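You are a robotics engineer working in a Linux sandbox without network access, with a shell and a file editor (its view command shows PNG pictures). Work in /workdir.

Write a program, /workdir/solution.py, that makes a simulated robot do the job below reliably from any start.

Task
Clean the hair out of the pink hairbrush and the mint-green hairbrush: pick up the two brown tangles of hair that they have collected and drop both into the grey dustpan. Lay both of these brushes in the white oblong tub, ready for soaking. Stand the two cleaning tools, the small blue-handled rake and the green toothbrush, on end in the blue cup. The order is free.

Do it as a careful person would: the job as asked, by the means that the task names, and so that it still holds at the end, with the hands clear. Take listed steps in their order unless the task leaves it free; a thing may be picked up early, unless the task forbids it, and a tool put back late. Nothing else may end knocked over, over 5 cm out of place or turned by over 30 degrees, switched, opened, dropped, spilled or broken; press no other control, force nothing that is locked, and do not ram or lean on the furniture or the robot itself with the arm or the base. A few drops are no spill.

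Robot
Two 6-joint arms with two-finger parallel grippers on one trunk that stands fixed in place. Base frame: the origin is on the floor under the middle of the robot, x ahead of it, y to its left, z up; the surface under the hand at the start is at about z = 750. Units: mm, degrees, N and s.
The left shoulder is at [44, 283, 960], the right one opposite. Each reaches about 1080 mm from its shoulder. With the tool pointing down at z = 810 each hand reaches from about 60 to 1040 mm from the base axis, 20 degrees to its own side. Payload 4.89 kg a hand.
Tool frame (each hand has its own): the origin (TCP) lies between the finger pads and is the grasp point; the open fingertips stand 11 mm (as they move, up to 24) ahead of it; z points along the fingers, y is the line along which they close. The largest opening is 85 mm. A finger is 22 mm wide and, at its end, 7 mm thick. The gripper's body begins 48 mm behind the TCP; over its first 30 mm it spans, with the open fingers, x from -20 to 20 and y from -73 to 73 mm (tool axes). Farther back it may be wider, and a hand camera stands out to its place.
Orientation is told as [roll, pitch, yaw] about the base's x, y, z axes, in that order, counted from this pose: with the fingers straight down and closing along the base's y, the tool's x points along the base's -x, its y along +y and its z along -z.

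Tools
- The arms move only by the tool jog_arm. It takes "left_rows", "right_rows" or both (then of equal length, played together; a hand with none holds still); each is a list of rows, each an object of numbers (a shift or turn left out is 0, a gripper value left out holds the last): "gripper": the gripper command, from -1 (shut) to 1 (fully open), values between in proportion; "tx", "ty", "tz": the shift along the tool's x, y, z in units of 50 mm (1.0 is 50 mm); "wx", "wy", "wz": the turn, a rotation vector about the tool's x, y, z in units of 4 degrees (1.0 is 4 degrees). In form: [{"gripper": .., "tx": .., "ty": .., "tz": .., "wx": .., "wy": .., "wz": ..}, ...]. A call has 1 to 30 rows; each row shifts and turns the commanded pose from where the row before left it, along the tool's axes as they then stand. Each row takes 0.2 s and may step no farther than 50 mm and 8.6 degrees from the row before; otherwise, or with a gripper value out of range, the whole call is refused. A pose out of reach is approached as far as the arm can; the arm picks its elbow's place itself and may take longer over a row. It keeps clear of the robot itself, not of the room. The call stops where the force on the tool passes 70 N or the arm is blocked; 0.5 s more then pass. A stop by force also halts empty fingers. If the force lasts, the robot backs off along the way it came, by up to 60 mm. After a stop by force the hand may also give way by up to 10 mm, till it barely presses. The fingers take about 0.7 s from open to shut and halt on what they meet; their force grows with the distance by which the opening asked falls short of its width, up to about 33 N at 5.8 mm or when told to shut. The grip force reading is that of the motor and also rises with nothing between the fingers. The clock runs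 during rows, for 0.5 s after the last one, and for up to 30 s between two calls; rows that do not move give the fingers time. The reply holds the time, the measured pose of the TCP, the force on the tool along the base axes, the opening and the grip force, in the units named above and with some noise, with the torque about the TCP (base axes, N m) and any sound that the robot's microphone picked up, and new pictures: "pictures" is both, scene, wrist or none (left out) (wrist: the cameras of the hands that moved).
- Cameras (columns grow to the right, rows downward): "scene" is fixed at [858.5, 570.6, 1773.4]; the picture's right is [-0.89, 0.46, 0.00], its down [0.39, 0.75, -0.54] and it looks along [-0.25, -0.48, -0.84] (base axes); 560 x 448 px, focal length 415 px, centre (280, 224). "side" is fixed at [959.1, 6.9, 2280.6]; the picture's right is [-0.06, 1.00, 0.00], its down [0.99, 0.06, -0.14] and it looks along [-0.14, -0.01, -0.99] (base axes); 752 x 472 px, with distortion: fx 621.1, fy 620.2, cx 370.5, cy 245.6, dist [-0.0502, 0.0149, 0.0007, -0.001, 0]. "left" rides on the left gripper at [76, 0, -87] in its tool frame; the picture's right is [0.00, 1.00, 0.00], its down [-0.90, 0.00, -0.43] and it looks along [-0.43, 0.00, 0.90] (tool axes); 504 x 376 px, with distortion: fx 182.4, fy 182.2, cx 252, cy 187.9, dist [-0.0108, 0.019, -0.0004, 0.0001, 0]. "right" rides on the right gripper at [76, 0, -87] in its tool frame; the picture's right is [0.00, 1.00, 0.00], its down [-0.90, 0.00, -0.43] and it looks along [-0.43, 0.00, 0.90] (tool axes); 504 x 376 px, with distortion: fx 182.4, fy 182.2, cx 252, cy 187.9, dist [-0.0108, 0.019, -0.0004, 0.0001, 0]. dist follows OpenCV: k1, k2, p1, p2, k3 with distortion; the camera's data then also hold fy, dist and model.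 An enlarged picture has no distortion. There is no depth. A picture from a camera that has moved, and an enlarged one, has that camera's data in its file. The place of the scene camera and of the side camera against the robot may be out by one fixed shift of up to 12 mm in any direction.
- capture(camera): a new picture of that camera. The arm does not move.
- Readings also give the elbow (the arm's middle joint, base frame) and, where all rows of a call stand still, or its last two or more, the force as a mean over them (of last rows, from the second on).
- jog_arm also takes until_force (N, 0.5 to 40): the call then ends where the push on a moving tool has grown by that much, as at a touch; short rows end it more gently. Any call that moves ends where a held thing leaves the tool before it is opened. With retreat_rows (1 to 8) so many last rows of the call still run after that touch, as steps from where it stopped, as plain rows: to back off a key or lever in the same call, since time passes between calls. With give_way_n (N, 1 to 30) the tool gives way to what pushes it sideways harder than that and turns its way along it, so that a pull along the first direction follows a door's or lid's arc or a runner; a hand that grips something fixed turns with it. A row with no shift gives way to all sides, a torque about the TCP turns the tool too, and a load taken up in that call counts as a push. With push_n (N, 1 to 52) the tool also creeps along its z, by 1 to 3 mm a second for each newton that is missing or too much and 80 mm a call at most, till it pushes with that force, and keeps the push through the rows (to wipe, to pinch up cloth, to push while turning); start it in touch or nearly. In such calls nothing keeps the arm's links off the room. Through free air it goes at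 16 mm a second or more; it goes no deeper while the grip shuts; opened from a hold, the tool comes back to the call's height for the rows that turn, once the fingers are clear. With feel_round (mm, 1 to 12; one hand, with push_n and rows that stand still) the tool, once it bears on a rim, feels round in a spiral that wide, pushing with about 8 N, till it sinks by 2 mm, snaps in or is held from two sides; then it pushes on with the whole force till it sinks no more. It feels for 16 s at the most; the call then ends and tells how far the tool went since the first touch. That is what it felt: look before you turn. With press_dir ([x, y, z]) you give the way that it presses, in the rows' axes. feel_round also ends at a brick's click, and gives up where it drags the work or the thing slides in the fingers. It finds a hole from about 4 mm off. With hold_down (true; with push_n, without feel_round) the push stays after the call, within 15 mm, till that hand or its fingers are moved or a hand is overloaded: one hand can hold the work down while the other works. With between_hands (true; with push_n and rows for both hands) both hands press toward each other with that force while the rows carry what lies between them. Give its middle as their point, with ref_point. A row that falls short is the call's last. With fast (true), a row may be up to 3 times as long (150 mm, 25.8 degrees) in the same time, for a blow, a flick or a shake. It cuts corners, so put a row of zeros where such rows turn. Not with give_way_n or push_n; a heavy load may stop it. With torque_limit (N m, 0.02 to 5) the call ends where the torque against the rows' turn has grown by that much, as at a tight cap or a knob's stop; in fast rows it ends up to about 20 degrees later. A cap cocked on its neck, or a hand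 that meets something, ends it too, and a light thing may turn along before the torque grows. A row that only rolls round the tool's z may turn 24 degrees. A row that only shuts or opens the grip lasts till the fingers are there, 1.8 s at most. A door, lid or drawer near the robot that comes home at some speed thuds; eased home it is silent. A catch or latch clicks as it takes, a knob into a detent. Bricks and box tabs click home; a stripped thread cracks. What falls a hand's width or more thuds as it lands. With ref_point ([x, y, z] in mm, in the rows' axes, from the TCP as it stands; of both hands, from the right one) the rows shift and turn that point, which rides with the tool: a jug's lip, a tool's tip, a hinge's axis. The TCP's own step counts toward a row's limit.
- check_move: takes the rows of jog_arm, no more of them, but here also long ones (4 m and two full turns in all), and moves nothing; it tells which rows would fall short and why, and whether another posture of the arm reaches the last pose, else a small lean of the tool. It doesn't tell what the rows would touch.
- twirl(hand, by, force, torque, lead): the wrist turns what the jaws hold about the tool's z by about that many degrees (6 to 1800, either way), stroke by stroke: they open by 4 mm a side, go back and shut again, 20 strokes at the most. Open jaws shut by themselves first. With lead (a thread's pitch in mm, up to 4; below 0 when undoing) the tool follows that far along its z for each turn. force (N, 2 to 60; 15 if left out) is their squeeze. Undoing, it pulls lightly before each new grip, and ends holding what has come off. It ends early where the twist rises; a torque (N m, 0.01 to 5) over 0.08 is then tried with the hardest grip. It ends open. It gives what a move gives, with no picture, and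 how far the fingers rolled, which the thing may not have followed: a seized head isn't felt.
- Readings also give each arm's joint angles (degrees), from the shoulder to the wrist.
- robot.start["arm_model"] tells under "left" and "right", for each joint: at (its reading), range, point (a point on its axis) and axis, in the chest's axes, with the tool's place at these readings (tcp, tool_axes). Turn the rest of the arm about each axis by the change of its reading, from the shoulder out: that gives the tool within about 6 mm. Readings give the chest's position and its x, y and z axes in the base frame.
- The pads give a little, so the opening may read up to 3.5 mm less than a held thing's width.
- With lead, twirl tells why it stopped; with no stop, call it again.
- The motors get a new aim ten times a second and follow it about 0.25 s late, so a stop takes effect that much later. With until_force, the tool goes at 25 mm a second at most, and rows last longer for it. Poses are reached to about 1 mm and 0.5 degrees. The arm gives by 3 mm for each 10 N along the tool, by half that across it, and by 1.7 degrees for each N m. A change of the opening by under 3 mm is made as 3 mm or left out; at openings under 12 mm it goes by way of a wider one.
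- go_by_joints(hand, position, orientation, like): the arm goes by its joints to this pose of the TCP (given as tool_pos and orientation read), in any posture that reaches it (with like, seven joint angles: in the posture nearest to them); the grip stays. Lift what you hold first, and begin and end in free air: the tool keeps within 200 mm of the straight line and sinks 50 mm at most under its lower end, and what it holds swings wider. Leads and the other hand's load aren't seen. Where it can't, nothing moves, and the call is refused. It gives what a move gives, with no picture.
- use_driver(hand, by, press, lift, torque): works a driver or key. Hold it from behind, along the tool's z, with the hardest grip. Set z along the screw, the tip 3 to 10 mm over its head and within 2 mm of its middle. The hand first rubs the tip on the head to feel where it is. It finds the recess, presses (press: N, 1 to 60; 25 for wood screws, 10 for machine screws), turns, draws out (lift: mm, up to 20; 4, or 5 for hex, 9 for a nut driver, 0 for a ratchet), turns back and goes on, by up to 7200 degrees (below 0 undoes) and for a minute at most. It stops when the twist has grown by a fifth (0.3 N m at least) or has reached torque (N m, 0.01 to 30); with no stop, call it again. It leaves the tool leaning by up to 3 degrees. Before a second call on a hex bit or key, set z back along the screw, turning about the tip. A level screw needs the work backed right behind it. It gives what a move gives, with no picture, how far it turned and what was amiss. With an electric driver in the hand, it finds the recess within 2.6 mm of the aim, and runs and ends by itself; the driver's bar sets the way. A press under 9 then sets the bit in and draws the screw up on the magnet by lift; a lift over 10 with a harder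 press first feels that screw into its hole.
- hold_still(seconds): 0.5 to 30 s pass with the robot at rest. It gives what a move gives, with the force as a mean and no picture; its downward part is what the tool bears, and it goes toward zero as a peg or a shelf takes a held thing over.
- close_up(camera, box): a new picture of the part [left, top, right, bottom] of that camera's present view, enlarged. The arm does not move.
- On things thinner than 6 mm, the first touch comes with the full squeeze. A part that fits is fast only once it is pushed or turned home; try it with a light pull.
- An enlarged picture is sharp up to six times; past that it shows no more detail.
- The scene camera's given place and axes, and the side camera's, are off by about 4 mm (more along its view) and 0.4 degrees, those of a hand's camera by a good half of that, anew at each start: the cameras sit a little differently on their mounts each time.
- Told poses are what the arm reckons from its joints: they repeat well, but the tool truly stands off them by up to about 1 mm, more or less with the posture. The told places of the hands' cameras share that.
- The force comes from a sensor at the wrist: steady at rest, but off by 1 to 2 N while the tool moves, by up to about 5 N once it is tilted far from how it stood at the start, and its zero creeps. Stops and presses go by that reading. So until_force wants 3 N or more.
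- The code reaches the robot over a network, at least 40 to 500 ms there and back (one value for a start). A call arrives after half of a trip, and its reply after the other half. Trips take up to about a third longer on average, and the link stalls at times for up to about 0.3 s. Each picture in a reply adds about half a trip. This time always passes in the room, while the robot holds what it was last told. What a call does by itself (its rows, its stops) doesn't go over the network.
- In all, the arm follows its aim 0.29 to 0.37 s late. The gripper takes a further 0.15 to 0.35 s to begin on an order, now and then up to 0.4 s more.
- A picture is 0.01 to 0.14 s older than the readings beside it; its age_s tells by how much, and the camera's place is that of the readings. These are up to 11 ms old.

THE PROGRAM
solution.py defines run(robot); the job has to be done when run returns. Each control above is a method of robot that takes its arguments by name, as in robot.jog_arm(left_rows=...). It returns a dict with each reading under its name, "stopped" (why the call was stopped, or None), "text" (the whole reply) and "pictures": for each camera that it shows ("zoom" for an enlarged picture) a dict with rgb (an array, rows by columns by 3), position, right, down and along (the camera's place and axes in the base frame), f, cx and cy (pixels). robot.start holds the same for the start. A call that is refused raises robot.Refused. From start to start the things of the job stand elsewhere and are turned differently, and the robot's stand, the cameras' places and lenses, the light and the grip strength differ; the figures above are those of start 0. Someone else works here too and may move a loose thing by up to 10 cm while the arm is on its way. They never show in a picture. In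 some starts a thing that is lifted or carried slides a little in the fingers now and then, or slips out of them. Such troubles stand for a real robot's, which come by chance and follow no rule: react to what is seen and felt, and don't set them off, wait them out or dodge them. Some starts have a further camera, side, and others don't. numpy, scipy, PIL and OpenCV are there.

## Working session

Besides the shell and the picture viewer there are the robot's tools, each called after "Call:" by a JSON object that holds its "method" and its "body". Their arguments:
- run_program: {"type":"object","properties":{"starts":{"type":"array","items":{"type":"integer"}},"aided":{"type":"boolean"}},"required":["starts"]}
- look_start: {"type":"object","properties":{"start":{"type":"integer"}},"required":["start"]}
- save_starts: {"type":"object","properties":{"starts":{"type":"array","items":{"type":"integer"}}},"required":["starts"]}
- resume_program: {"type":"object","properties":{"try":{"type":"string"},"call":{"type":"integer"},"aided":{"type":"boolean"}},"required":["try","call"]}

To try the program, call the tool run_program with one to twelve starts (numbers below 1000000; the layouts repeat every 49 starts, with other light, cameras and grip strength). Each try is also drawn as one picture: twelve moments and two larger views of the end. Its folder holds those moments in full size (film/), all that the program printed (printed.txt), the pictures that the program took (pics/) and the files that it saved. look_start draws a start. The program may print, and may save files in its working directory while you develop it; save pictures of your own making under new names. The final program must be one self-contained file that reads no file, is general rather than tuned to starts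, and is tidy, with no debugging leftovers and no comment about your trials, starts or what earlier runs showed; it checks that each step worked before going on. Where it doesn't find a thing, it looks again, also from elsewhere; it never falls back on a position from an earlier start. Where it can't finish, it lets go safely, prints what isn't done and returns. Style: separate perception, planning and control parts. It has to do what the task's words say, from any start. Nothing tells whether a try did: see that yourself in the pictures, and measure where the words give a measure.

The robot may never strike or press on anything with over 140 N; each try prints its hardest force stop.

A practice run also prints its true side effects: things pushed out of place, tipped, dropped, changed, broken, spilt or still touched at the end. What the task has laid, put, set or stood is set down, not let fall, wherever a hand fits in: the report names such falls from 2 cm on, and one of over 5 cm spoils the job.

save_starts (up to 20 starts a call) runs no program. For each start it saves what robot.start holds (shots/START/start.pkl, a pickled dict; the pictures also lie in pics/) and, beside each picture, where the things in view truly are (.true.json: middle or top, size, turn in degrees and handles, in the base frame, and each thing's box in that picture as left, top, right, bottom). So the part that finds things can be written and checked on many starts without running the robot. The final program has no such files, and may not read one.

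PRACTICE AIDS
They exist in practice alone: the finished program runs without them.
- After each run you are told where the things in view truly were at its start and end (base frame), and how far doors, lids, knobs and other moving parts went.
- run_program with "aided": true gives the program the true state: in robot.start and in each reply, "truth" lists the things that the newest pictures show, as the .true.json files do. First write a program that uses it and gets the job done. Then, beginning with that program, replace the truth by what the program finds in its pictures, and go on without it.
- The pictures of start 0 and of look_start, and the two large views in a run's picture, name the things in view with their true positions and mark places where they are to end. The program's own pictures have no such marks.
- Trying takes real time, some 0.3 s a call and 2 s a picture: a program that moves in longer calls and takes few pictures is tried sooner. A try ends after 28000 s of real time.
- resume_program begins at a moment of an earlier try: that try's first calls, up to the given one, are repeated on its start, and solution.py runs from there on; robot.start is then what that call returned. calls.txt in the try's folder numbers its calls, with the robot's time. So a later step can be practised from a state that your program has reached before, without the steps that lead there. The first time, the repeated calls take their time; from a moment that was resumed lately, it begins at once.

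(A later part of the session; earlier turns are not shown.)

```bash
cd /workdir; sed -n 1,290p src/d_control.py
```

```text
# =============================================================================
# Control
# =============================================================================

class Setback(Exception):
    """A step didn't work; the scene has to be looked at again."""


class NoWay(Setback):
    """A step can't be begun as things stand."""


class Hands:
    """The robot's calls, in terms of poses."""

    def __init__(self, robot):
        self.robot = robot
        self.reading = robot.start
        self.camera_errors = {hand: camera_error(robot.start["pictures"][hand], self.tool(hand)) for hand in HANDS}

    def tool(self, hand):
        pose = shift(self.reading[hand + "_tool_pos"])
        pose[:3, :3] = Rotation.from_euler("xyz", self.reading[hand + "_orientation"], degrees=True).as_matrix()
        return pose @ DOWN

    def opening(self, hand):
        return self.reading[hand + "_gripper_width"]

    def weight(self, hand):
        return -self.reading[hand + "_wrist_force"][2]

    def _jog(self, hand, rows, **options):
        for first in range(0, len(rows), 30):
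            self.reading = self.robot.jog_arm(**{hand + "_rows": rows[first:first + 30]}, **options)
            if self.reading["stopped"]:
                break
        return self.reading["stopped"]

    def follow(self, hand, poses, step=46.0, opening=None, **options):
        """Move through the poses in even rows of at most `step` mm; return why it stopped, if it did."""
        poses = np.concatenate([self.tool(hand)[None], poses])
        effort = np.maximum(gap(poses[1:], poses[:-1]) / step, twist(poses[1:], poses[:-1]) / 8.0)
        effort = np.r_[0, np.cumsum(effort + 1e-6)]
        marks = np.linspace(0, effort[-1], int(np.ceil(effort[-1])) + 1)
        points = np.column_stack([np.interp(marks, effort, column) for column in poses[:, :3, 3].T])
        turns = Slerp(effort, Rotation.from_matrix(poses[:, :3, :3]))(marks)
        shifts = turns[:-1].inv().apply(np.diff(points, axis=0)) / 50
        spins = (turns[:-1].inv() * turns[1:]).as_rotvec(degrees=True) / 4
        rows = [dict(zip(("tx", "ty", "tz", "wx", "wy", "wz"), row)) for row in np.hstack([shifts, spins]).tolist()]
        if opening is not None:
            rows[0]["gripper"] = self._command(opening)
        return self._jog(hand, rows, **options)

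    def press_along(self, hand, pull):
        """Press lightly straight down while moving by `pull`, and keep on pressing."""
        tool = self.tool(hand)
        press = {"push_n": 6, "press_dir": (-tool[2, :3]).tolist(), "hold_down": True}
        self._jog(hand, [{"tz": 0}] * 3, **press)
        if np.any(pull):
            self.follow(hand, [moved(self.tool(hand), pull)], step=8, **press)

    def set_opening(self, hand, opening):
        self._jog(hand, [{"gripper": self._command(opening)}])
        return self.opening(hand)

    @staticmethod
    def _command(opening):
        return float(np.clip(opening / 42.5 - 1, -1, 1))

    def look(self, hand, box=None):
        """The view of a hand's camera: all of it, or a part enlarged."""
        if box is None:
            picture = self.robot.capture(camera=hand)["pictures"][hand]
        else:
            picture = self.robot.close_up(camera=hand, box=[int(side) for side in box])["pictures"]["zoom"]
        tool = self.tool(hand)
        position = picture["position"] - tool[:3, :3] @ self.camera_errors[hand]
        return View({**picture, "position": position}, tool, self.opening(hand))

    def look_past_fingers(self, hand):
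        rows, columns = self.robot.start["pictures"][hand]["rgb"].shape[:2]
        return self.look(hand, (0.22 * columns, 0, 0.78 * columns, 0.56 * rows))

    def look_closely(self, hand, view, point, radius):
        """An enlargement of the part of the hand's present view round a point."""
        size = np.array(view.rays.shape[1::-1])
        half = np.clip(radius * view.focal[0] / ((point - view.position) @ view.axes[2]) / size[1], 0.085, 0.4) * size
        middle = np.clip(view.project(point), half, size - half)
        return self.look(hand, (*(middle - half), *(middle + half)))


class Job:
    """The steps of the job, each with its checks."""

    ROUNDS = 24
    TRIES = 10

    def __init__(self, robot):
        self.hands = Hands(robot)
        self.scene = Scene()
        self.planner = Planner(robot.start, self.scene)
        self.troubles = (Setback, robot.Refused)
        self.failures = Counter()
        self.put_off = Counter()
        self.in_doubt = set()
        self.last_seen = {}
        self.load = None
        self.way_in = None
        self.holding = None

    def run(self):
        """Work through what a survey shows to be undone, until one shows nothing; return what is left."""
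        self.attempt("survey", self.survey)
        for _ in range(self.ROUNDS):
            if self.next_step() is None:
                break
            for _ in (TANGLE,) + RODS:
                name = self.next_step()
                step = self.clear_hair if name == TANGLE else functools.partial(self.put_away, name)
                if name is None or not self.attempt(name, step):
                    break
                self.put_off.clear()
            self.attempt("survey", self.survey)
        for hand in HANDS:
            self.attempt("parking", functools.partial(self.park, hand))
        return self.undone()

    def next_step(self):
        """The first thing undone that can be worked on; a brush waits till it is clean."""
        steps = [name for name in self.undone() if self.failures[name] < self.TRIES and not self.scene.hair_on(name)]
        return min(steps, key=lambda name: self.put_off[name], default=None)

    def undone(self):
        scene = self.scene
        hair = [TANGLE] if scene.loose_tangles() or len(scene.tangles) < TANGLES else []
        return hair + [name for name in RODS if not scene.is_home(name) or name in self.in_doubt]

    def attempt(self, name, step):
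        """Try a step; tell whether it worked."""
        try:
            step()
        except self.troubles as trouble:
            print(f"{name}: {trouble}")
            self.failures[name] += 1
            self.put_off[name] += isinstance(trouble, NoWay) and name in self.in_doubt
            self.in_doubt.add(name)
            self.let_go_safely()
            return False
        self.in_doubt.discard(name)
        return True

    def failure_at(self, hand, pose, reason):
        """A setback that lies with the pose that was chosen, so that another is preferred next time."""
        self.planner.failed_poses[hand].append(pose)
        return Setback(reason)

    def let_go_safely(self):
        """After a setback: back out, and put what is still held back where it was, or else straight down."""
        for remedy in (self.withdraw, self.put_back, self.lower_and_open, self.stop_holding):
            try:
                remedy()
            except self.troubles as trouble:
                print(f"letting go: {trouble}")
        self.load = self.way_in = self.holding = None

    def put_back(self):
        if self.load:
            way = self.load.way
            self.travel(way.hand, way.look)
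            self.hover(way)
            self.feel(way.hand, way.touch)
            self.let_go(way)
            self.withdraw()

    def lower_and_open(self):
        if self.load:
            tool = self.hands.tool(self.load.way.hand)
            self.way_in = way = self.load.way._replace(look=tool, above=tool)
            self.feel(way.hand, moved(tool, (TABLE - tool[2, 3]) * UP))
            self.let_go(way)
            self.withdraw()

    # ---- moving

    def move(self, hand, poses, **options):
        """Move through the poses; a stop that wasn't asked for, or the loss of the load, is a setback."""
        stopped = self.hands.follow(hand, poses, **options)
        self.check_grip(stopped)
        if stopped and "until_force" not in options:
            raise Setback(stopped)

    def check_grip(self, stopped=None):
        if self.load:
            name, hand = self.load.name, self.load.way.hand
            self.last_seen[name] = self.hands.tool(hand)[:3, 3]
            if "left the tool" in (stopped or "") if name == TANGLE else self.hands.opening(hand) < 2.5:
                self.load = None
                raise Setback("it is not in the fingers")

    def travel(self, hand, pose, opening=None):
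        """Go through free air, with whatever the hand holds."""
        load = carry(self.load.pose, skin(self.load.name)) if self.holds_rod(hand) else None
        width = max(self.hands.opening(hand), opening or 0)
        tool = self.hands.tool(hand)
        path = self.planner.path(hand, tool, pose, width, load, self.hands.tool(other_hand(hand)))
        if path is None:
            if tool[2, 3] < TABLE + 350:
                self.feel(hand, moved(tool, 50 * UP))
            raise self.failure_at(hand, pose, "no free path")
        self.move(hand, path, opening=opening)

    def park(self, hand):
        if gap(self.hands.tool(hand), PARKED[hand]) > 20:
            self.travel(hand, PARKED[hand], OPEN)

    def hover(self, way):
        self.way_in = way
        self.move(way.hand, [way.look, way.above], step=20, opening=None if self.load else way.opening)

    def feel(self, hand, pose, slack=np.inf):
        """Move slowly to a pose, stopping at a touch; it is a setback to stay short by more than the slack."""
        self.move(hand, [pose], step=4.8, until_force=4.0)
        if gap(self.hands.tool(hand), pose) > slack:
            raise self.failure_at(hand, pose, "the hand was stopped short")

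    def press_on(self, name, plan):
        """Press the shut fingertips on a rod and go to the way's end; return the way, or None if there is none."""
        way = self.home_in(functools.partial(plan, name), lambda _, view: self.refind(name, view),
                           lambda view: self.scene.is_unmoved(view, name))
        if way:
            self.feel(way.hand, moved(way.touch, -UP), 12)
            pull = pull_of(way)
            self.way_in = way._replace(above=moved(way.above, pull), look=moved(way.look, pull))
            self.hands.press_along(way.hand, pull)
        return way

    def let_go(self, way):
        self.load = None
        self.hands.set_opening(way.hand, way.opening)

    def withdraw(self):
        """Go back out along the way by which a hand has come down."""
        way = self.way_in
        if way:
            below = self.hands.tool(way.hand)[2, 3] < way.above[2, 3]
            self.move(way.hand, [way.above, way.look] if below else [way.look], step=15)
            self.way_in = None

    def home_in(self, plan, update, mark):
        """Look and plan until the plan holds still, and come to hover; return the way, or None if there is none.

        `plan(last way)` makes a way, `update(hand, view)` renews the beliefs that it rests on, and
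        `mark(view)` tells whether they still hold when the hand has come close.
        """
        way, before = plan(None), None
        for _ in range(6):
            if way is None:
                return None
            hand = way.hand
            update(hand, self.look_from(way))
            tool, way = self.hands.tool(hand), plan(way)
            if way and gap(way.look, tool) < 25 and twist(way.look, tool) < 25:
                self.hover(way)
                load = self.load
                if mark(self.look(hand)) and load is self.load or before and gap(before.touch, way.touch) < 4:
                    return way
                before = way
                self.withdraw()
        raise self.failure_at(hand, self.hands.tool(hand), "the plan keeps changing")

    # ---- looking

    def look(self, hand):
        """The view of a hand's camera, less the rod that the hand holds; a slide of that rod is noted."""
        view = self.hands.look(hand)
        if not self.holds_rod(hand):
            return view
        tool = self.hands.tool(hand)
        pose = slid_pose(view, self.load.name, tool, self.load.pose)
        if pose is not None:
            self.load = self.load._replace(pose=pose)
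        return view.without(self.load.name, tool @ self.load.pose)

    def look_from(self, way):
        if not self.holding:
            self.park(other_hand(way.hand))
        self.travel(way.hand, way.look, None if self.load else OPEN)
        return self.look(way.hand)
```

```bash
cd /workdir; sed -n 290,550p src/d_control.py; cat dev/tail.py dev/ed.py
```

```text
    def look_round(self, point, distance, radius):
        """Enlarged views of a place from several sides."""
        return [self.hands.look_closely(way.hand, self.look_from(way), point, radius)
                for way in self.planner.viewpoints(point, distance)]

    def survey(self):
        """Find everything from high up, then look from close by for what is missing or in doubt."""
        views = []
        aside = (0, 60, -60)[sum(self.failures.values()) % 3]
        for hand in sorted(HANDS, key=lambda each: self.hands.tool(each)[2, 3]):
            for pose in sorted(SURVEY_POSES[hand], key=lambda each: gap(each, self.hands.tool(hand))):
                self.travel(hand, moved(pose, (0, aside, 0)), OPEN)
                views.append(self.hands.look_past_fingers(hand))
        scene = self.scene
        self.last_seen.update({name: pose[:3, 3] for name, pose in scene.poses.items()})
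        scene.survey(views)
        for name in VESSELS + RODS:
            if name in self.in_doubt or name not in scene.poses and name not in scene.standing:
                self.search(name, views)
        if TANGLE in self.in_doubt or len(scene.tangles) < TANGLES:
            self.search_tangles()

    def search(self, name, overview):
        """Look for a thing where the overview best suggests it, where it last was, and in the cup."""
        hint = self.scene.poses.pop(name, None)
        if hint is None:
            hint = best_of(locate([view], name) for view in overview).pose
        for place in spread_out([hint[:3, 3], self.last_seen.get(name)]):
            views = self.look_round(place, 260, 230)
            if views and self.scene.find_anyhow(views, name, place):
                return
        if name in TOOLS and CUP in self.scene.poses:
            self.look_into_cup()

    def search_tangles(self):
        scene = self.scene
        seen = spread_out([tangle.point for tangle in scene.loose_tangles()])
        likely = [spot(scene.poses[name], 50, 0, 0) for name in BRUSHES + (DUSTPAN, TUB) if name in scene.poses]
        for index, place in enumerate(spread_out(seen + [self.last_seen.get(TANGLE)] + likely)):
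            if index < len(seen) or len(scene.tangles) < TANGLES:
                scene.find_tangles(self.look_round(place, 200, 170), near=place)

    def look_into_cup(self):
        views = self.look_round(spot(self.scene.poses[CUP], 0, 0, CUP_HEIGHT), 210, 130)
        if not views:
            raise Setback("no way to look into the cup")
        self.refind(CUP, *views)
        self.scene.find_standing(views)

    def refind(self, name, *views):
        if not self.scene.find(views, name, near=self.scene.poses[name]):
            raise Setback(f"the {name} is no longer where it was")

    def need(self, *names):
        for name in names:
            if name not in self.scene.poses:
                raise NoWay(f"the {name} was not found")

    # ---- hair

    def clear_hair(self):
        self.need(DUSTPAN)
        for _ in range(10):
            loose = self.scene.loose_tangles()
            if loose and not any(self.work_on(tangle) for tangle in loose):
                raise NoWay("there is no way to pinch it")
        if TANGLE in self.undone():
            raise NoWay("not both are seen in the dustpan")

    def work_on(self, tangle):
        """Bring a tangle to the dustpan, or its brush within reach of both hands; tell whether there was a way."""
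        brush = tangle.support
        if brush in BRUSHES:
            self.holding, self.way_in = self.press_on(brush, self.planner.hold), None
            tangle = self.scene.hair_on(brush) or tangle
            if not self.holding and self.planner.is_better_nearer(tangle) and self.draw_nearer(brush):
                return True
        taken = self.pinch(tangle)
        self.stop_holding()
        if taken:
            self.drop_in_dustpan()
        return taken

    def stop_holding(self):
        way, self.holding = self.holding, None
        if way:
            self.move(way.hand, [way.above, way.look], step=15)

    def pinch(self, tangle):
        """Take a tangle in the fingers; tell whether there was a way to it."""
        holding = self.holding
        hands, beside = ([other_hand(holding.hand)], [holding.look, holding.touch]) if holding else (HANDS, [])

        def plan(last):
            return self.planner.pinch(tangle, self.failures[TANGLE], [last.hand] if last else hands, last, beside)

        def update(_, view):
            nonlocal tangle
            if tangle.support in BRUSHES and not holding:
                self.refind(tangle.support, view)
                tangle = self.scene.hair_on(tangle.support) or tangle
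            expected, tangle = tangle, self.scene.follow_tangle(view, tangle)
            if tangle is None or expected.support in BRUSHES and np.linalg.norm(tangle.point - expected.point) > 15:
                raise Setback("it is no longer where it was")

        way = self.home_in(plan, update, lambda view: hair_at(view, tangle.point, 8))
        if way is None:
            return False
        self.feel(way.hand, way.touch, 8)
        if self.hands.set_opening(way.hand, 0) > 6:
            self.let_go(way)
            raise Setback("the fingers met more than hair")
        self.load = Load(TANGLE, None, way)
        self.scene.tangles = [each for each in self.scene.tangles if each is not tangle]
        self.withdraw()
        view = self.look(way.hand)
        in_fingers = self.hands.opening(way.hand) > 0.15 or hair_at(view, spot(way.look, 0, 0, fingertip(0)), 12)
        if hair_at(view, tangle.point, 45) and not in_fingers:
            self.hover(way)
            self.let_go(way)
            raise Setback("it stayed behind")
        if tangle.support in BRUSHES and not holding and not self.still_lies(tangle.support, way, view):
            raise Setback("the brush came up with the hair")
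        return True

    def still_lies(self, brush, way, view):
        """Whether a brush has stayed on the table: it is where it was, or it doesn't follow a step aside."""
        if self.scene.is_unmoved(view, brush):
            return True
        aside = self.planner.sidestep(way)
        if aside is None or not self.scene.find([view], brush, self.scene.poses[brush]):
            return False
        self.move(way.hand, [aside.look], step=15)
        return self.scene.is_unmoved(self.look(way.hand), brush)

    def drop_in_dustpan(self):
        hand = self.load.way.hand
        way = self.home_in(functools.partial(self.planner.drop, hand), lambda _, view: self.refind(DUSTPAN, view),
                           lambda view: self.scene.is_unmoved(view, DUSTPAN))
        if way is None:
            raise Setback("no way to the dustpan")
        self.feel(hand, way.touch)
        self.let_go(way)
        self.withdraw()
        before = len(self.scene.tangles)
        self.scene.find_tangles([self.look(hand)], near=way.touch[:3, 3], radius=60)
        if len(self.scene.tangles) <= before:
            raise Setback("it is not seen in the dustpan")

    # ---- brushes and tools

    def holds_rod(self, hand):
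        return self.load is not None and self.load.way.hand == hand and self.load.name != TANGLE

    def put_away(self, name):
        self.need(TUB if name in BRUSHES else CUP)
        for _ in range(7):
            goal = self.planner.goal(name)
            # A brush that came into the tub by a mishap is laid there anew, if the hand can get at it.
            if self.scene.is_home(name) and not (name in self.in_doubt and name in BRUSHES
                                                 and self.planner.grasp(name, goal)):
                return
            self.need(name)
            if not self.planner.grasp(name, goal):
                if not self.planner.is_attainable(name, goal):
                    raise NoWay(f"there is no way to put it in the {goal.vessel}")
                goal = self.planner.relay(name, goal)
            if goal is None:
                if not self.draw_nearer(name):
                    raise NoWay("there is no way to take it")
            elif self.pick_up(name, goal):
                self.put_down(goal)
                self.in_doubt.discard(name)
        raise Setback("it doesn't get to its place")

    def draw_nearer(self, name):
        """Slide a rod toward the robot under the shut fingertips; tell whether there was a way to."""
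        way = self.press_on(name, self.planner.drag)
        if way is None:
            return False
        before = self.scene.poses[name]
        self.scene.place(name, moved(before, pull_of(way)))
        self.withdraw()
        self.hands.set_opening(way.hand, OPEN)
        view = self.look(way.hand)
        self.refind(name, view)
        if gap(self.scene.poses[name], before) < 15:
            raise self.failure_at(way.hand, way.touch, f"the {name} didn't come along")
        if self.scene.hair_on(name):
            self.scene.follow_tangle(view, self.scene.hair_on(name))
        return True

    def pick_up(self, name, goal):
        """Take a rod so that it can be brought to the goal; tell whether there was a way to it."""
        def update(hand, view):
            self.refind(name, view)
            if name == RAKE:
                self.refind(name, self.hands.look_closely(hand, view, spot(self.scene.poses[name], -21, 0, 6), 95))

        way = self.home_in(functools.partial(self.planner.grasp, name, goal), update,
                           lambda view: self.scene.is_unmoved(view, name))
        if way is None:
            return False
        bare = self.hands.weight(way.hand)
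        self.feel(way.hand, way.touch, 6)
        self.hands.set_opening(way.hand, 0)
        self.load = Load(name, inverse(self.hands.tool(way.hand)) @ self.scene.poses.pop(name), way)
        self.way_in = self.planner.lift(self.load)
        self.withdraw()
        if self.hands.weight(way.hand) > bare + 3:
            raise self.failure_at(way.hand, way.touch, "something else came up with it")
        return True

    def put_down(self, goal):
        name, vessel = self.load.name, goal.vessel

        def update(_, view):
            nonlocal goal
            if vessel:
                self.refind(vessel, view)
                goal = self.planner.goal(name)

        way = self.home_in(lambda last: self.planner.lenient_release(self.load, goal, last), update,
                           lambda view: not vessel or self.scene.is_unmoved(view, vessel))
        if way is None:
            raise Setback("no way to put it down")
        self.feel(way.hand, way.touch, 14)
        if vessel == CUP:
            self.leave_in_cup(name, way)
            return
        laid = self.hands.tool(way.hand) @ self.load.pose
        self.let_go(way)
        self.scene.poses[name] = flat(*laid[:2, 3], yaw_of(laid))
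        self.withdraw()
        self.hands.set_opening(way.hand, OPEN)
        self.refind(name, self.look(way.hand))

    def leave_in_cup(self, name, way):
        """Let a tool go in the cup, back out from beside it, and see that it stands there."""
        if not self.scene.is_seen(self.look(way.hand), CUP, self.scene.poses[CUP], 0.5):
            raise Setback("the cup has moved")
        self.let_go(way._replace(opening=OPEN))
        self.scene.standing[name] = None
        back = self.hands.tool(way.hand) @ CUP_RETREAT
        self.way_in = way._replace(above=back, look=back)
        self.withdraw()
        self.look_into_cup()
        if name not in self.scene.standing:
            raise Setback("it is not seen in the cup")


def run(robot):
    undone = Job(robot).run()
    print("Not done: " + ", ".join(undone) if undone else "The job is done.")


# ---------------- development harness ----------------
import pickle, time, sys, traceback
_N={PINK:PINK,MINT:MINT,RAKE:'brush-cleaning rake',TOOTHBRUSH:'old toothbrush',TUB:'soaking tub',DUSTPAN:'dustpan',CUP:'plastic cup'}
_L=[];_S=[];_T={};_J=[None];_t0=time.time()
def _log(*a):
    j=_J[0]; _L.append('%6.1f %4.0f '%(j.hands.reading['t'] if j else 0,time.time()-_t0)+' '.join(str(x) for x in a))
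_print=print
def print(*a): _log('PRINT',*a); _print(str(a[0])[:160])
def _stack(): return '/'.join(f.name for f in traceback.extract_stack() if f.name in('survey','pinch','drop_in_dustpan','draw_nearer','pick_up','put_down','leave_in_cup','let_go_safely','home_in','park','feel','withdraw','hover','search','press_on','stop_holding','search_tangles','look_into_cup'))
def _short(t): return (t.get('centre',t.get('top')),t.get('yaw'),t.get('tilt'))
class _Spy:
    def __init__(s,r): s._r=r; s.start=r.start; s.Refused=r.Refused; s.n=0
    def __getattr__(s,name):
        def call(**kw):
            r=getattr(s._r,name)(**kw); s.n+=1; j=_J[0]
            if name in('capture','close_up'):
                p=dict(list(r['pictures'].values())[0]);h=kw['camera']
                p.update(cam=h,truth=r.get('truth'),tag=_stack(),call=s.n,load=(j.load.way.hand,j.load.name,j.load.pose) if j.load else None,poses=dict(j.scene.poses),counter=j.scene.counter)
                if h in HANDS: p.update(tool=j.hands.tool(h),opening=j.hands.opening(h))
                p['rgb']=np.asarray(p['rgb'],np.uint8); _S.append(p)
                _log('#%d'%s.n,name,h,p['tag'],'shot',len(_S)-1)
                for t in r.get('truth') or []:
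                    o=_T.get(t['name'])
                    if 'top' in t and o: t=dict(t,centre=t['top'][:2]+[787.])
                    if o and np.abs(np.subtract(_short(o)[0],_short(t)[0]))[:2 if 'tub' in t['name'] else 3].max()>2: _log('      TRUTH',t['name'],_short(t))
                    _T[t['name']]=t
            else:
                h='left' if 'left_rows' in kw else 'right'; rows=kw.get(h+'_rows',[])
                _log('#%d'%s.n,name[:3],h[0],len(rows),_stack(),r[h+'_tool_pos'],[round(x) for x in r[h+'_orientation']],'w',r[h+'_gripper_width'],'F',r[h+'_wrist_force'],r['stopped'] or '',*[(k,v) for k,v in r.items() if 'sound' in k or 'heard' in k or 'micro' in k])
            return r
        return call
def _err(name,pose):
    t=_T.get(_N[name])
    if not t: return ''
    c=_short(t)[0]; d=inverse(flat(c[0],c[1],0 if name==CUP else t['yaw']+180*(name==TOOTHBRUSH)))@pose; per={TUB:180,CUP:1e-9}.get(name,360)
    return 'err %.1f %.1f %.1f'%(d[0,3],d[1,3],(yaw_of(d)+per/2)%per-per/2)
_locate=locate
def locate(views,name,*a,**k):
    f=_locate(views,name,*a,**k); pose,score=f
    if sys._getframe(1).f_code.co_name!='is_unmoved': _log('      locate',name,pose[:3,3].round(),round(yaw_of(pose)),'score %.2f'%score,_err(name,pose))
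    return f
_lp=locate_propped
def locate_propped(views,name,*a,**k):
    f=_lp(views,name,*a,**k); pose,score=f; _log('      propped',name,pose[:3,3].round(),round(yaw_of(pose)),'pitch %d'%np.degrees(np.arcsin(-pose[2,0])),'score %.2f'%score,_err(name,pose)); return f
_fih=slid_pose
def slid_pose(view,name,tool,held,*a):
    pose=_fih(view,name,tool,held,*a)
    if pose is None: return pose
    d=inverse(held)@pose; t=_T.get(_N[name])
    e='' if not t else 'tilt true %d fit %d'%(t['tilt'],np.degrees(np.arccos((tool@pose)[2,2])))
    _log('      SLID',name,d[:3,3].round(1),'pitch %.1f'%np.degrees(np.arctan2(d[0,2],d[0,0])),e); return pose
_ft=Scene.find_tangles
def _ft2(s,*a,**k):
    f=_ft(s,*a,**k); _log('      tangles',[(t.point.round().astype(int).tolist(),*t[1:]) for t in f],'true',[np.int_(_T[n]['centre']).tolist() for n in _T if 'tangle' in n]); return f
Scene.find_tangles=_ft2
_ji=Job.__init__
def _ji2(s,r): _ji(s,r); _J[0]=s; _log('camera',{h:e.round(1).tolist() for h,e in s.hands.camera_errors.items()})
Job.__init__=_ji2
_run=run
def run(robot):
    try: _run(_Spy(robot))
    except BaseException: _log(traceback.format_exc()); raise
    finally:
        open('log.txt','w').write('\n'.join(_L)+'\n'); pickle.dump(_S,open('shots.pkl','wb'))
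_sl=Scene.is_unmoved
def _sl2(s,v,n):
    r=_sl(s,v,n)
    if not r: _log('      MOVED',n)
    return r
Scene.is_unmoved=_sl2
_fs=Scene.find_standing
def _fs2(s,v):
    _fs(s,v); _log('      standing',{n:round(yaw_of(p)) for n,p in s.standing.items()})
Scene.find_standing=_fs2
import glob
def rep(a,b,n=1):
    hits=[f for f in glob.glob('/workdir/src/*.py') if a in open(f).read()]
    assert len(hits)==1,(hits,a)
    s=open(hits[0]).read(); assert s.count(a)==n,(s.count(a),a)
    open(hits[0],'w').write(s.replace(a,b))
def between(a,z,b):
    hits=[f for f in glob.glob('/workdir/src/*.py') if a in open(f).read()]
    assert len(hits)==1,(hits,a)
    s=open(hits[0]).read(); assert s.count(a)==1,a
    i=s.index(a); j=s.index(z,i+len(a)) if z else len(s)
    open(hits[0],'w').write(s[:i]+b+s[j:])
```

```bash
cd /workdir; sed -n 300,570p src/b_perception.py; cat runs/037_start144/printed.txt
```

```text
    return max(fits, key=lambda fit: fit.score)


def locate(views, name, near=None, radius=140.0):
    """The best fit of a thing that rests level, anywhere or near the pose that it is thought to have."""
    if near is None:
        return best_of(settle(views, name, pose, 0.7) for pose in sweep(views, name, *WORK_AREA, [np.eye(4)]))
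    poses = sweep(views, name, near[:2, 3] - radius, near[:2, 3] + radius, [np.eye(4)], count=7)
    unmoved = settle(views, name, near, 0.45)
    other = best_of(settle(views, name, pose, 0.6 if name in TOOLS else 0.45) for pose in poses)
    return other if other.score > unmoved.score + 0.08 else unmoved


def locate_propped(views, name, point, radius=200.0):
    """The best fit, in views from several sides, of a rod that may lean on or lie across another thing."""
    pitches = np.arange(-64, 65, 8)
    rests = list(moved(turn("y", pitches), ROD[name].half_length * np.abs(np.sin(np.radians(pitches)))[:, None] * UP))
    rests += [shift(0, 0, height) @ turn("y", pitch) for height in (20, 38, 56, 74, 98) for pitch in (-8, 0, 8)]
    poses = sweep(views, name, point[:2] - radius, point[:2] + radius, rests, count=6)
    fit = best_of(settle(views, name, pose, 0.7, (2, 2, 1.5, 3, 2)) for pose in poses)
    return settle(views, name, fit.pose, 0.7, (1, 1, 1, 2, 1.5))


def locate_counter(views):
    """The best fit of the counter's frame: first of its long edges, then of its right ends."""
    across = range(-300, 501, 40)
    cues = [Cue("light", lattice([15, 25], across, [0]), 0.5), Cue("light", lattice([-25, -35], across, [0]), -0.5)]
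    for x, weight in ((0, 0.4), (COUNTER_BACK, 0.3), (COUNTER_FRONT, 0.2)):
        cues += edge([(x, -300, 0), (x, 500, 0)], weight, 25)
    poses = flat(*lattice(range(350, 950, 2), [0], range(-10, 11)).T)
    scores = match(views, cues, poses)
    ends = (edge([(COUNTER_FRONT, 0, 0), (0, 0, 0)], 1, 15)
            + edge([(20, COUNTER_RIGHT, 0), (COUNTER_BACK - 30, COUNTER_RIGHT, 0)], 1, 15)
            + [Cue("light", lattice(range(40, 300, 30), [COUNTER_RIGHT + 12 * side], [0]), side) for side in (1, -1)])
    poses = poses[np.argmax(scores)] @ flat(0, np.arange(-600, -100, 2), z=0)
    return Fit(poses[np.argmax(match(views, ends, poses))], scores.max())


def camera_error(picture, tool):
    """By how much, in tool axes, a hand's camera misplaces things, judged by its own open finger pads."""
    cues = (edge_pair([(11, 43, 5.5), (11, 43, -27), (11, 49, -27), (11, 49, 5.5)], 0.25, 3)
            + edge_pair([(11, 49, 7.5), (11, 43, 7.5)], 0.08, 2)
            + edge_pair([(11, 43, 8.5), (-11, 43, 8.5), (-11, 43, -27)], 0.17, 3))
    view = View(picture)

    def score(errors):
        return match([view], cues, tool @ flat(*errors.T[:2], z=errors[:, 2]))

    coarse = lattice(*[np.arange(-7.5, 8, 1.5)] * 3)
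    start = coarse[np.argmax(score(coarse))]
    change, best = climb(lambda changes: score(start + changes), (0.4, 0.4, 0.4))
    return start + change if best > 0.5 else np.zeros(3)


def slid_pose(view, name, tool, held):
    """The pose in the tool frame of a rod that has plainly slid or swung from where it was held, else None."""
    pivot = shift(0, 0, fingertip(20) - ROD[name].height)

    def slid(along, swing, aside, skew):
        return pivot @ turn("y", swing) @ turn("z", skew) @ inverse(pivot) @ held @ flat(along, aside, z=0)

    def score(along, swing, aside, skew):
        doubt = 0.02 * abs(along) + 0.005 * abs(swing) + 0.01 * (abs(aside) + abs(skew))
        poses = tool @ slid(along, swing, aside, skew)
        return match([view], MODELS[name] + END_CUES[name], poses, least_seen=1.0) - doubt

    sideways, _ = climb(lambda changes: score(0, 0, *changes.T), (0.4, 0.4))
    _, unmoved = climb(lambda changes: score(*changes.T, *sideways), (0.12, 0.16))
    coarse = lattice(range(-40, 41), range(-60, 61, 2))
    start = coarse[np.argmax(score(*coarse.T, *sideways))]
    change, best = climb(lambda changes: score(*(start + changes).T, *sideways), (0.4, 0.7))
    return slid(*(start + change), *sideways) if best > max(unmoved + 0.06, 0.9) else None


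def hair_rays(view):
    """The mean ray of each brown patch in a picture that has a tangle's size."""
    brown = view.maps["brown"]
    depth = (view.position[2] - TABLE - 20) / np.maximum(-view.rays[..., 2], 1e-3)
    area = brown * depth ** 2 / np.prod(view.focal) / np.linalg.norm(view.rays, axis=2)
    spread = 3.0 * view.focal[0] / (view.position[2] - TABLE)
    density = cv2.GaussianBlur(brown, (0, 0), spread)
    count, labels = cv2.connectedComponents((density > 0.25).astype(np.uint8))
    patches = (labels == label for label in range(1, count))
    return [np.average(view.rays[inside], axis=0, weights=area[inside])
            for inside in patches if 90 < area[inside].sum() < 2600 and density[inside].max() > 0.7]


def hair_at(view, point, radius):
    """Whether hair is seen that near to a point."""
    return view.maps["brown"][view.miss(view.rays, point) < radius].sum() > 4


def standing_pose(views, name, cup):
    """The pose of a tool that leans in the cup, by where it shows in the cup's mouth; None where it doesn't."""
    rim, rod = spot(cup, 0, 0, CUP_HEIGHT), ROD[name]
    poses = (cup @ turn("z", np.arange(0, 360, 10)) @ shift(-17, 0, CUP_FLOOR) @ turn("y", 116)
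             @ shift(-rod.half_length, 0, -rod.height))
    colours, least_area, stretch = {RAKE: (["steel"], 100, range(-60, 19, 4)),
                                    TOOTHBRUSH: (["green", "white"], 40, range(-94, 70, 4))}[name]
    handle = carry(poses, lattice(stretch, [0], [rod.height]))

    def in_mouth(view, rays):
        return np.linalg.norm(view.on_level(rays, rim[2]) - rim, axis=-1) < (36 if name == RAKE else 29)

    agreement = []
    for view in views:
        colour = sum(view.maps[each] for each in colours) * in_mouth(view, view.rays)
        colour[colour < 0.5] = 0
        if colour.sum() * ((rim - view.position) @ view.axes[2]) ** 2 / np.prod(view.focal) > least_area:
            rays = handle - view.position
            expected = unit(np.sum(rays * in_mouth(view, rays)[..., None], axis=1))
            agreement.append(expected @ unit(np.tensordot(colour, view.rays, 2)))
    return poses[np.argmax(sum(agreement))] if agreement else None


Tangle = namedtuple("Tangle", "point support")
Perch = namedtuple("Perch", "height back front half_width")
PERCHES = {MINT: Perch(44, 5, 120, 32), PINK: Perch(30, 15, 120, 26),
           TUB: Perch(10, -125, 125, 65), DUSTPAN: Perch(10, -40, 172, 120)}


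class Scene:
    """Where everything is believed to be."""

    LEAST_SCORE = {PINK: 0.45, MINT: 0.45, RAKE: 0.45, TOOTHBRUSH: 0.5, TUB: 0.6, DUSTPAN: 0.62, CUP: 0.7}

    def __init__(self):
        self.counter = None
        self.poses = {}
        self.standing = {}
        self.tangles = []

    def survey(self, views):
        """Find everything anew in pictures that cover the counter."""
        counter, score = locate_counter(views)
        if score > 0.4 or self.counter is None:
            self.counter = counter
        self.poses, self.tangles = {}, []
        for name in VESSELS + RODS:
            self.find(views, name)
        self.find_tangles(views)

    def find(self, views, name, near=None):
        """Update one thing from pictures; tell whether it was seen."""
        pose, score = locate(self._past_cup(views, name), name, near)
        as_expected = near is not None and gap(pose, near) < 12
        return self._accept(name, Fit(pose, score + 0.12 * as_expected))

    def find_anyhow(self, views, name, point):
        """Update one thing, however it lies, from views of a place from several sides."""
        fit = locate(self._past_cup(views, name), name, flat(*point[:2]), radius=200)
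        if name in RODS:
            propped = locate_propped(views, name, point)
            raised = carry(propped.pose, rod_ends(name))[:, 2].max() > TABLE + 10
            if raised and propped.score > fit.score + 0.05:
                fit = propped
        # In the tub a brush may lie on its side against the wall, so there its colour counts double.
        if name in BRUSHES and self.within(TUB, [fit.pose[:3, 3]]):
            colour = [cue for cue in MODELS[name] if cue.evidence in ("pink", "mint")]
            fit = Fit(fit.pose, fit.score + match(views, colour, fit.pose[None])[0])
        return self._accept(name, fit)

    def _past_cup(self, views, name):
        """The views in which to look for a thing: a rod may lie partly behind the cup."""
        return [view.without(CUP, self.poses[CUP]) for view in views] if name in RODS and CUP in self.poses else views

    def _accept(self, name, fit):
        if fit.score < self.LEAST_SCORE[name] or name in TOOLS and self._ends_in_cup(name, fit.pose):
            return False
        self.place(name, fit.pose)
        return True

    def place(self, name, pose):
        """Believe a thing to have this pose; the tangles on it go along."""
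        motion = pose @ inverse(self.poses.get(name, pose))
        self.tangles = [Tangle(spot(motion, point) if support == name else point, support)
                        for point, support in self.tangles]
        self.poses[name] = pose
        self.standing.pop(name, None)

    def _ends_in_cup(self, name, pose):
        ends = carry(inverse(self.poses[CUP]) @ pose, rod_ends(name)) if CUP in self.poses else []
        return any(np.hypot(x, y) < 27 and z < CUP_HEIGHT - 20 for x, y, z in ends)

    def find_standing(self, views):
        """Update which tools stand in the cup, from views into it."""
        poses = {name: standing_pose(views, name, self.poses[CUP]) for name in TOOLS if name not in self.poses}
        self.standing = {name: pose for name, pose in poses.items() if pose is not None}

    def is_seen(self, view, name, pose, strictness):
        """Whether a thing fits this pose in a view that may show only a part of it."""
        return match([view], MODELS[name], pose[None], least_seen=0.3)[0] > strictness * self.LEAST_SCORE[name]

    def is_unmoved(self, view, name):
        [view] = self._past_cup([view], name)
        pose, _ = locate([view], name, self.poses[name])
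        return gap(pose, self.poses[name]) < (8 if name in RODS else 12) and self.is_seen(view, name, pose, 0.8)

    def find_tangles(self, views, near=None, radius=160.0):
        """Update the tangles, all of them or those round a point; return the ones seen."""
        def in_range(tangle):
            return near is None or np.linalg.norm(tangle.point[:2] - near[:2]) < radius

        found = [tangle for tangle in self._tangles_in(views) if in_range(tangle)]
        others = [tangle for tangle in self.tangles if not in_range(tangle)]
        self.tangles = sorted(others + found, key=lambda each: (each.support is None, abs(each.point[1])))[:TANGLES]
        return found

    def follow_tangle(self, view, tangle):
        """Replace a loose tangle by the one that is seen nearest to it, and return that; or None."""
        def distance(other):
            return np.linalg.norm(other.point - tangle.point)

        seen = [each for each in self._tangles_in([view]) if not self.within(DUSTPAN, [each.point])]
        nearest = min((each for each in seen if distance(each) < 160), key=distance, default=None)
        if nearest:
            self.tangles = [nearest if each is tangle else each for each in self.tangles]
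        return nearest

    def _tangles_in(self, views):
        sightings = [(view, unit(ray)) for view in views for ray in hair_rays(view)]
        found = []
        for view, ray in sorted(sightings, key=lambda sighting: sighting[1][2]):
            tangle = self._tangle_on(view, ray, [sighting for sighting in sightings if sighting[0] is not view])
            if self.inset(tangle.point) > -20 and all(view.miss(ray, other.point) > 35 for other in found):
                found.append(tangle)
        return found

    def _tangle_on(self, view, ray, other_sightings):
        """The tangle seen along a ray: where other sightings or beliefs put it, else on the highest thing met."""
        def doubt(tangle):
            misses = [other.miss(other_ray, tangle.point) for other, other_ray in other_sightings]
            return min([12] + (misses or [np.linalg.norm(known.point - tangle.point) for known in self.tangles]))

        def is_over(name, point):
            x, y, _ = spot(inverse(self.poses[name]), point)
            return PERCHES[name].back < x < PERCHES[name].front and abs(y) < PERCHES[name].half_width

        known = [name for name in PERCHES if name in self.poses]
        candidates = [Tangle(view.on_level(ray, self.poses[name][2, 3] + PERCHES[name].height), name) for name in known]
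        candidates = [tangle for tangle in candidates if is_over(tangle.support, tangle.point)]
        on_table = view.on_level(ray, TABLE + 6)
        if not candidates or not any(is_over(name, on_table) for name in known):
            candidates.append(Tangle(on_table, None))
        return min(candidates, key=doubt)

    def inset(self, points):
        """How far inside the counter's edges the points are."""
        x, y, _ = np.moveaxis((points - self.counter[:3, 3]) @ self.counter[:3, :3], -1, 0)
        from_right = np.maximum(y, np.minimum(x, y - COUNTER_RIGHT))
        return np.min([x - COUNTER_FRONT, COUNTER_BACK - x, from_right, COUNTER_LEFT - y], axis=0)

    def within(self, vessel, points):
        """Whether all the points lie over the floor of the tub or of the dustpan."""
        if vessel not in self.poses:
            return False
        middle, half = {TUB: ((0, 0), (132, 73)), DUSTPAN: ((42, 0), (84, 122))}[vessel]
        return bool(np.all(np.abs(carry(inverse(self.poses[vessel]), points)[:, :2] - middle) < half))

    def loose_tangles(self):
        return [tangle for tangle in self.tangles if not self.within(DUSTPAN, [tangle.point])]

    def hair_on(self, name):
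        return next((tangle for tangle in self.tangles if tangle.support == name), None)

    def is_home(self, name):
        if name in TOOLS:
            return name in self.standing
        return name in self.poses and self.within(TUB, carry(self.poses[name], [(-108, 0, 0), (108, 0, 0)]))

drawn brush [951, -151, 764] 25.0 0 hair [1127, -46, 755] [204, 21, 5] [(187, 6), (220, 4)]
Tangle(point=array([1124.62818936,  -48.67823119,  756.        ]), support=None)
relay True
held [-41.   0.   9.] 180.0
right tip [1140.  -49.  773.] [1.0, -0.2, -0.5] [-0.4, 35.5, 179.9]
down brush [951, -151, 764] 25.0 0 hair [1127, -46, 754] [204, 21, 4] [(187, 9), (220, 2)]
pull 20 brush [951, -151, 764] 25.0 0 hair [1107, -46, 753] [186, 29, 3] [(168, 6), (202, 4)]
pull 50 brush [951, -151, 764] 25.0 0 hair [1058, -46, 753] [141, 50, 3] [(123, 6), (158, 4)]
pull 80 brush [951, -151, 764] 25.0 0 hair [978, -46, 753] [69, 84, 3] [(52, 5), (85, 4)]
The job is done.
```

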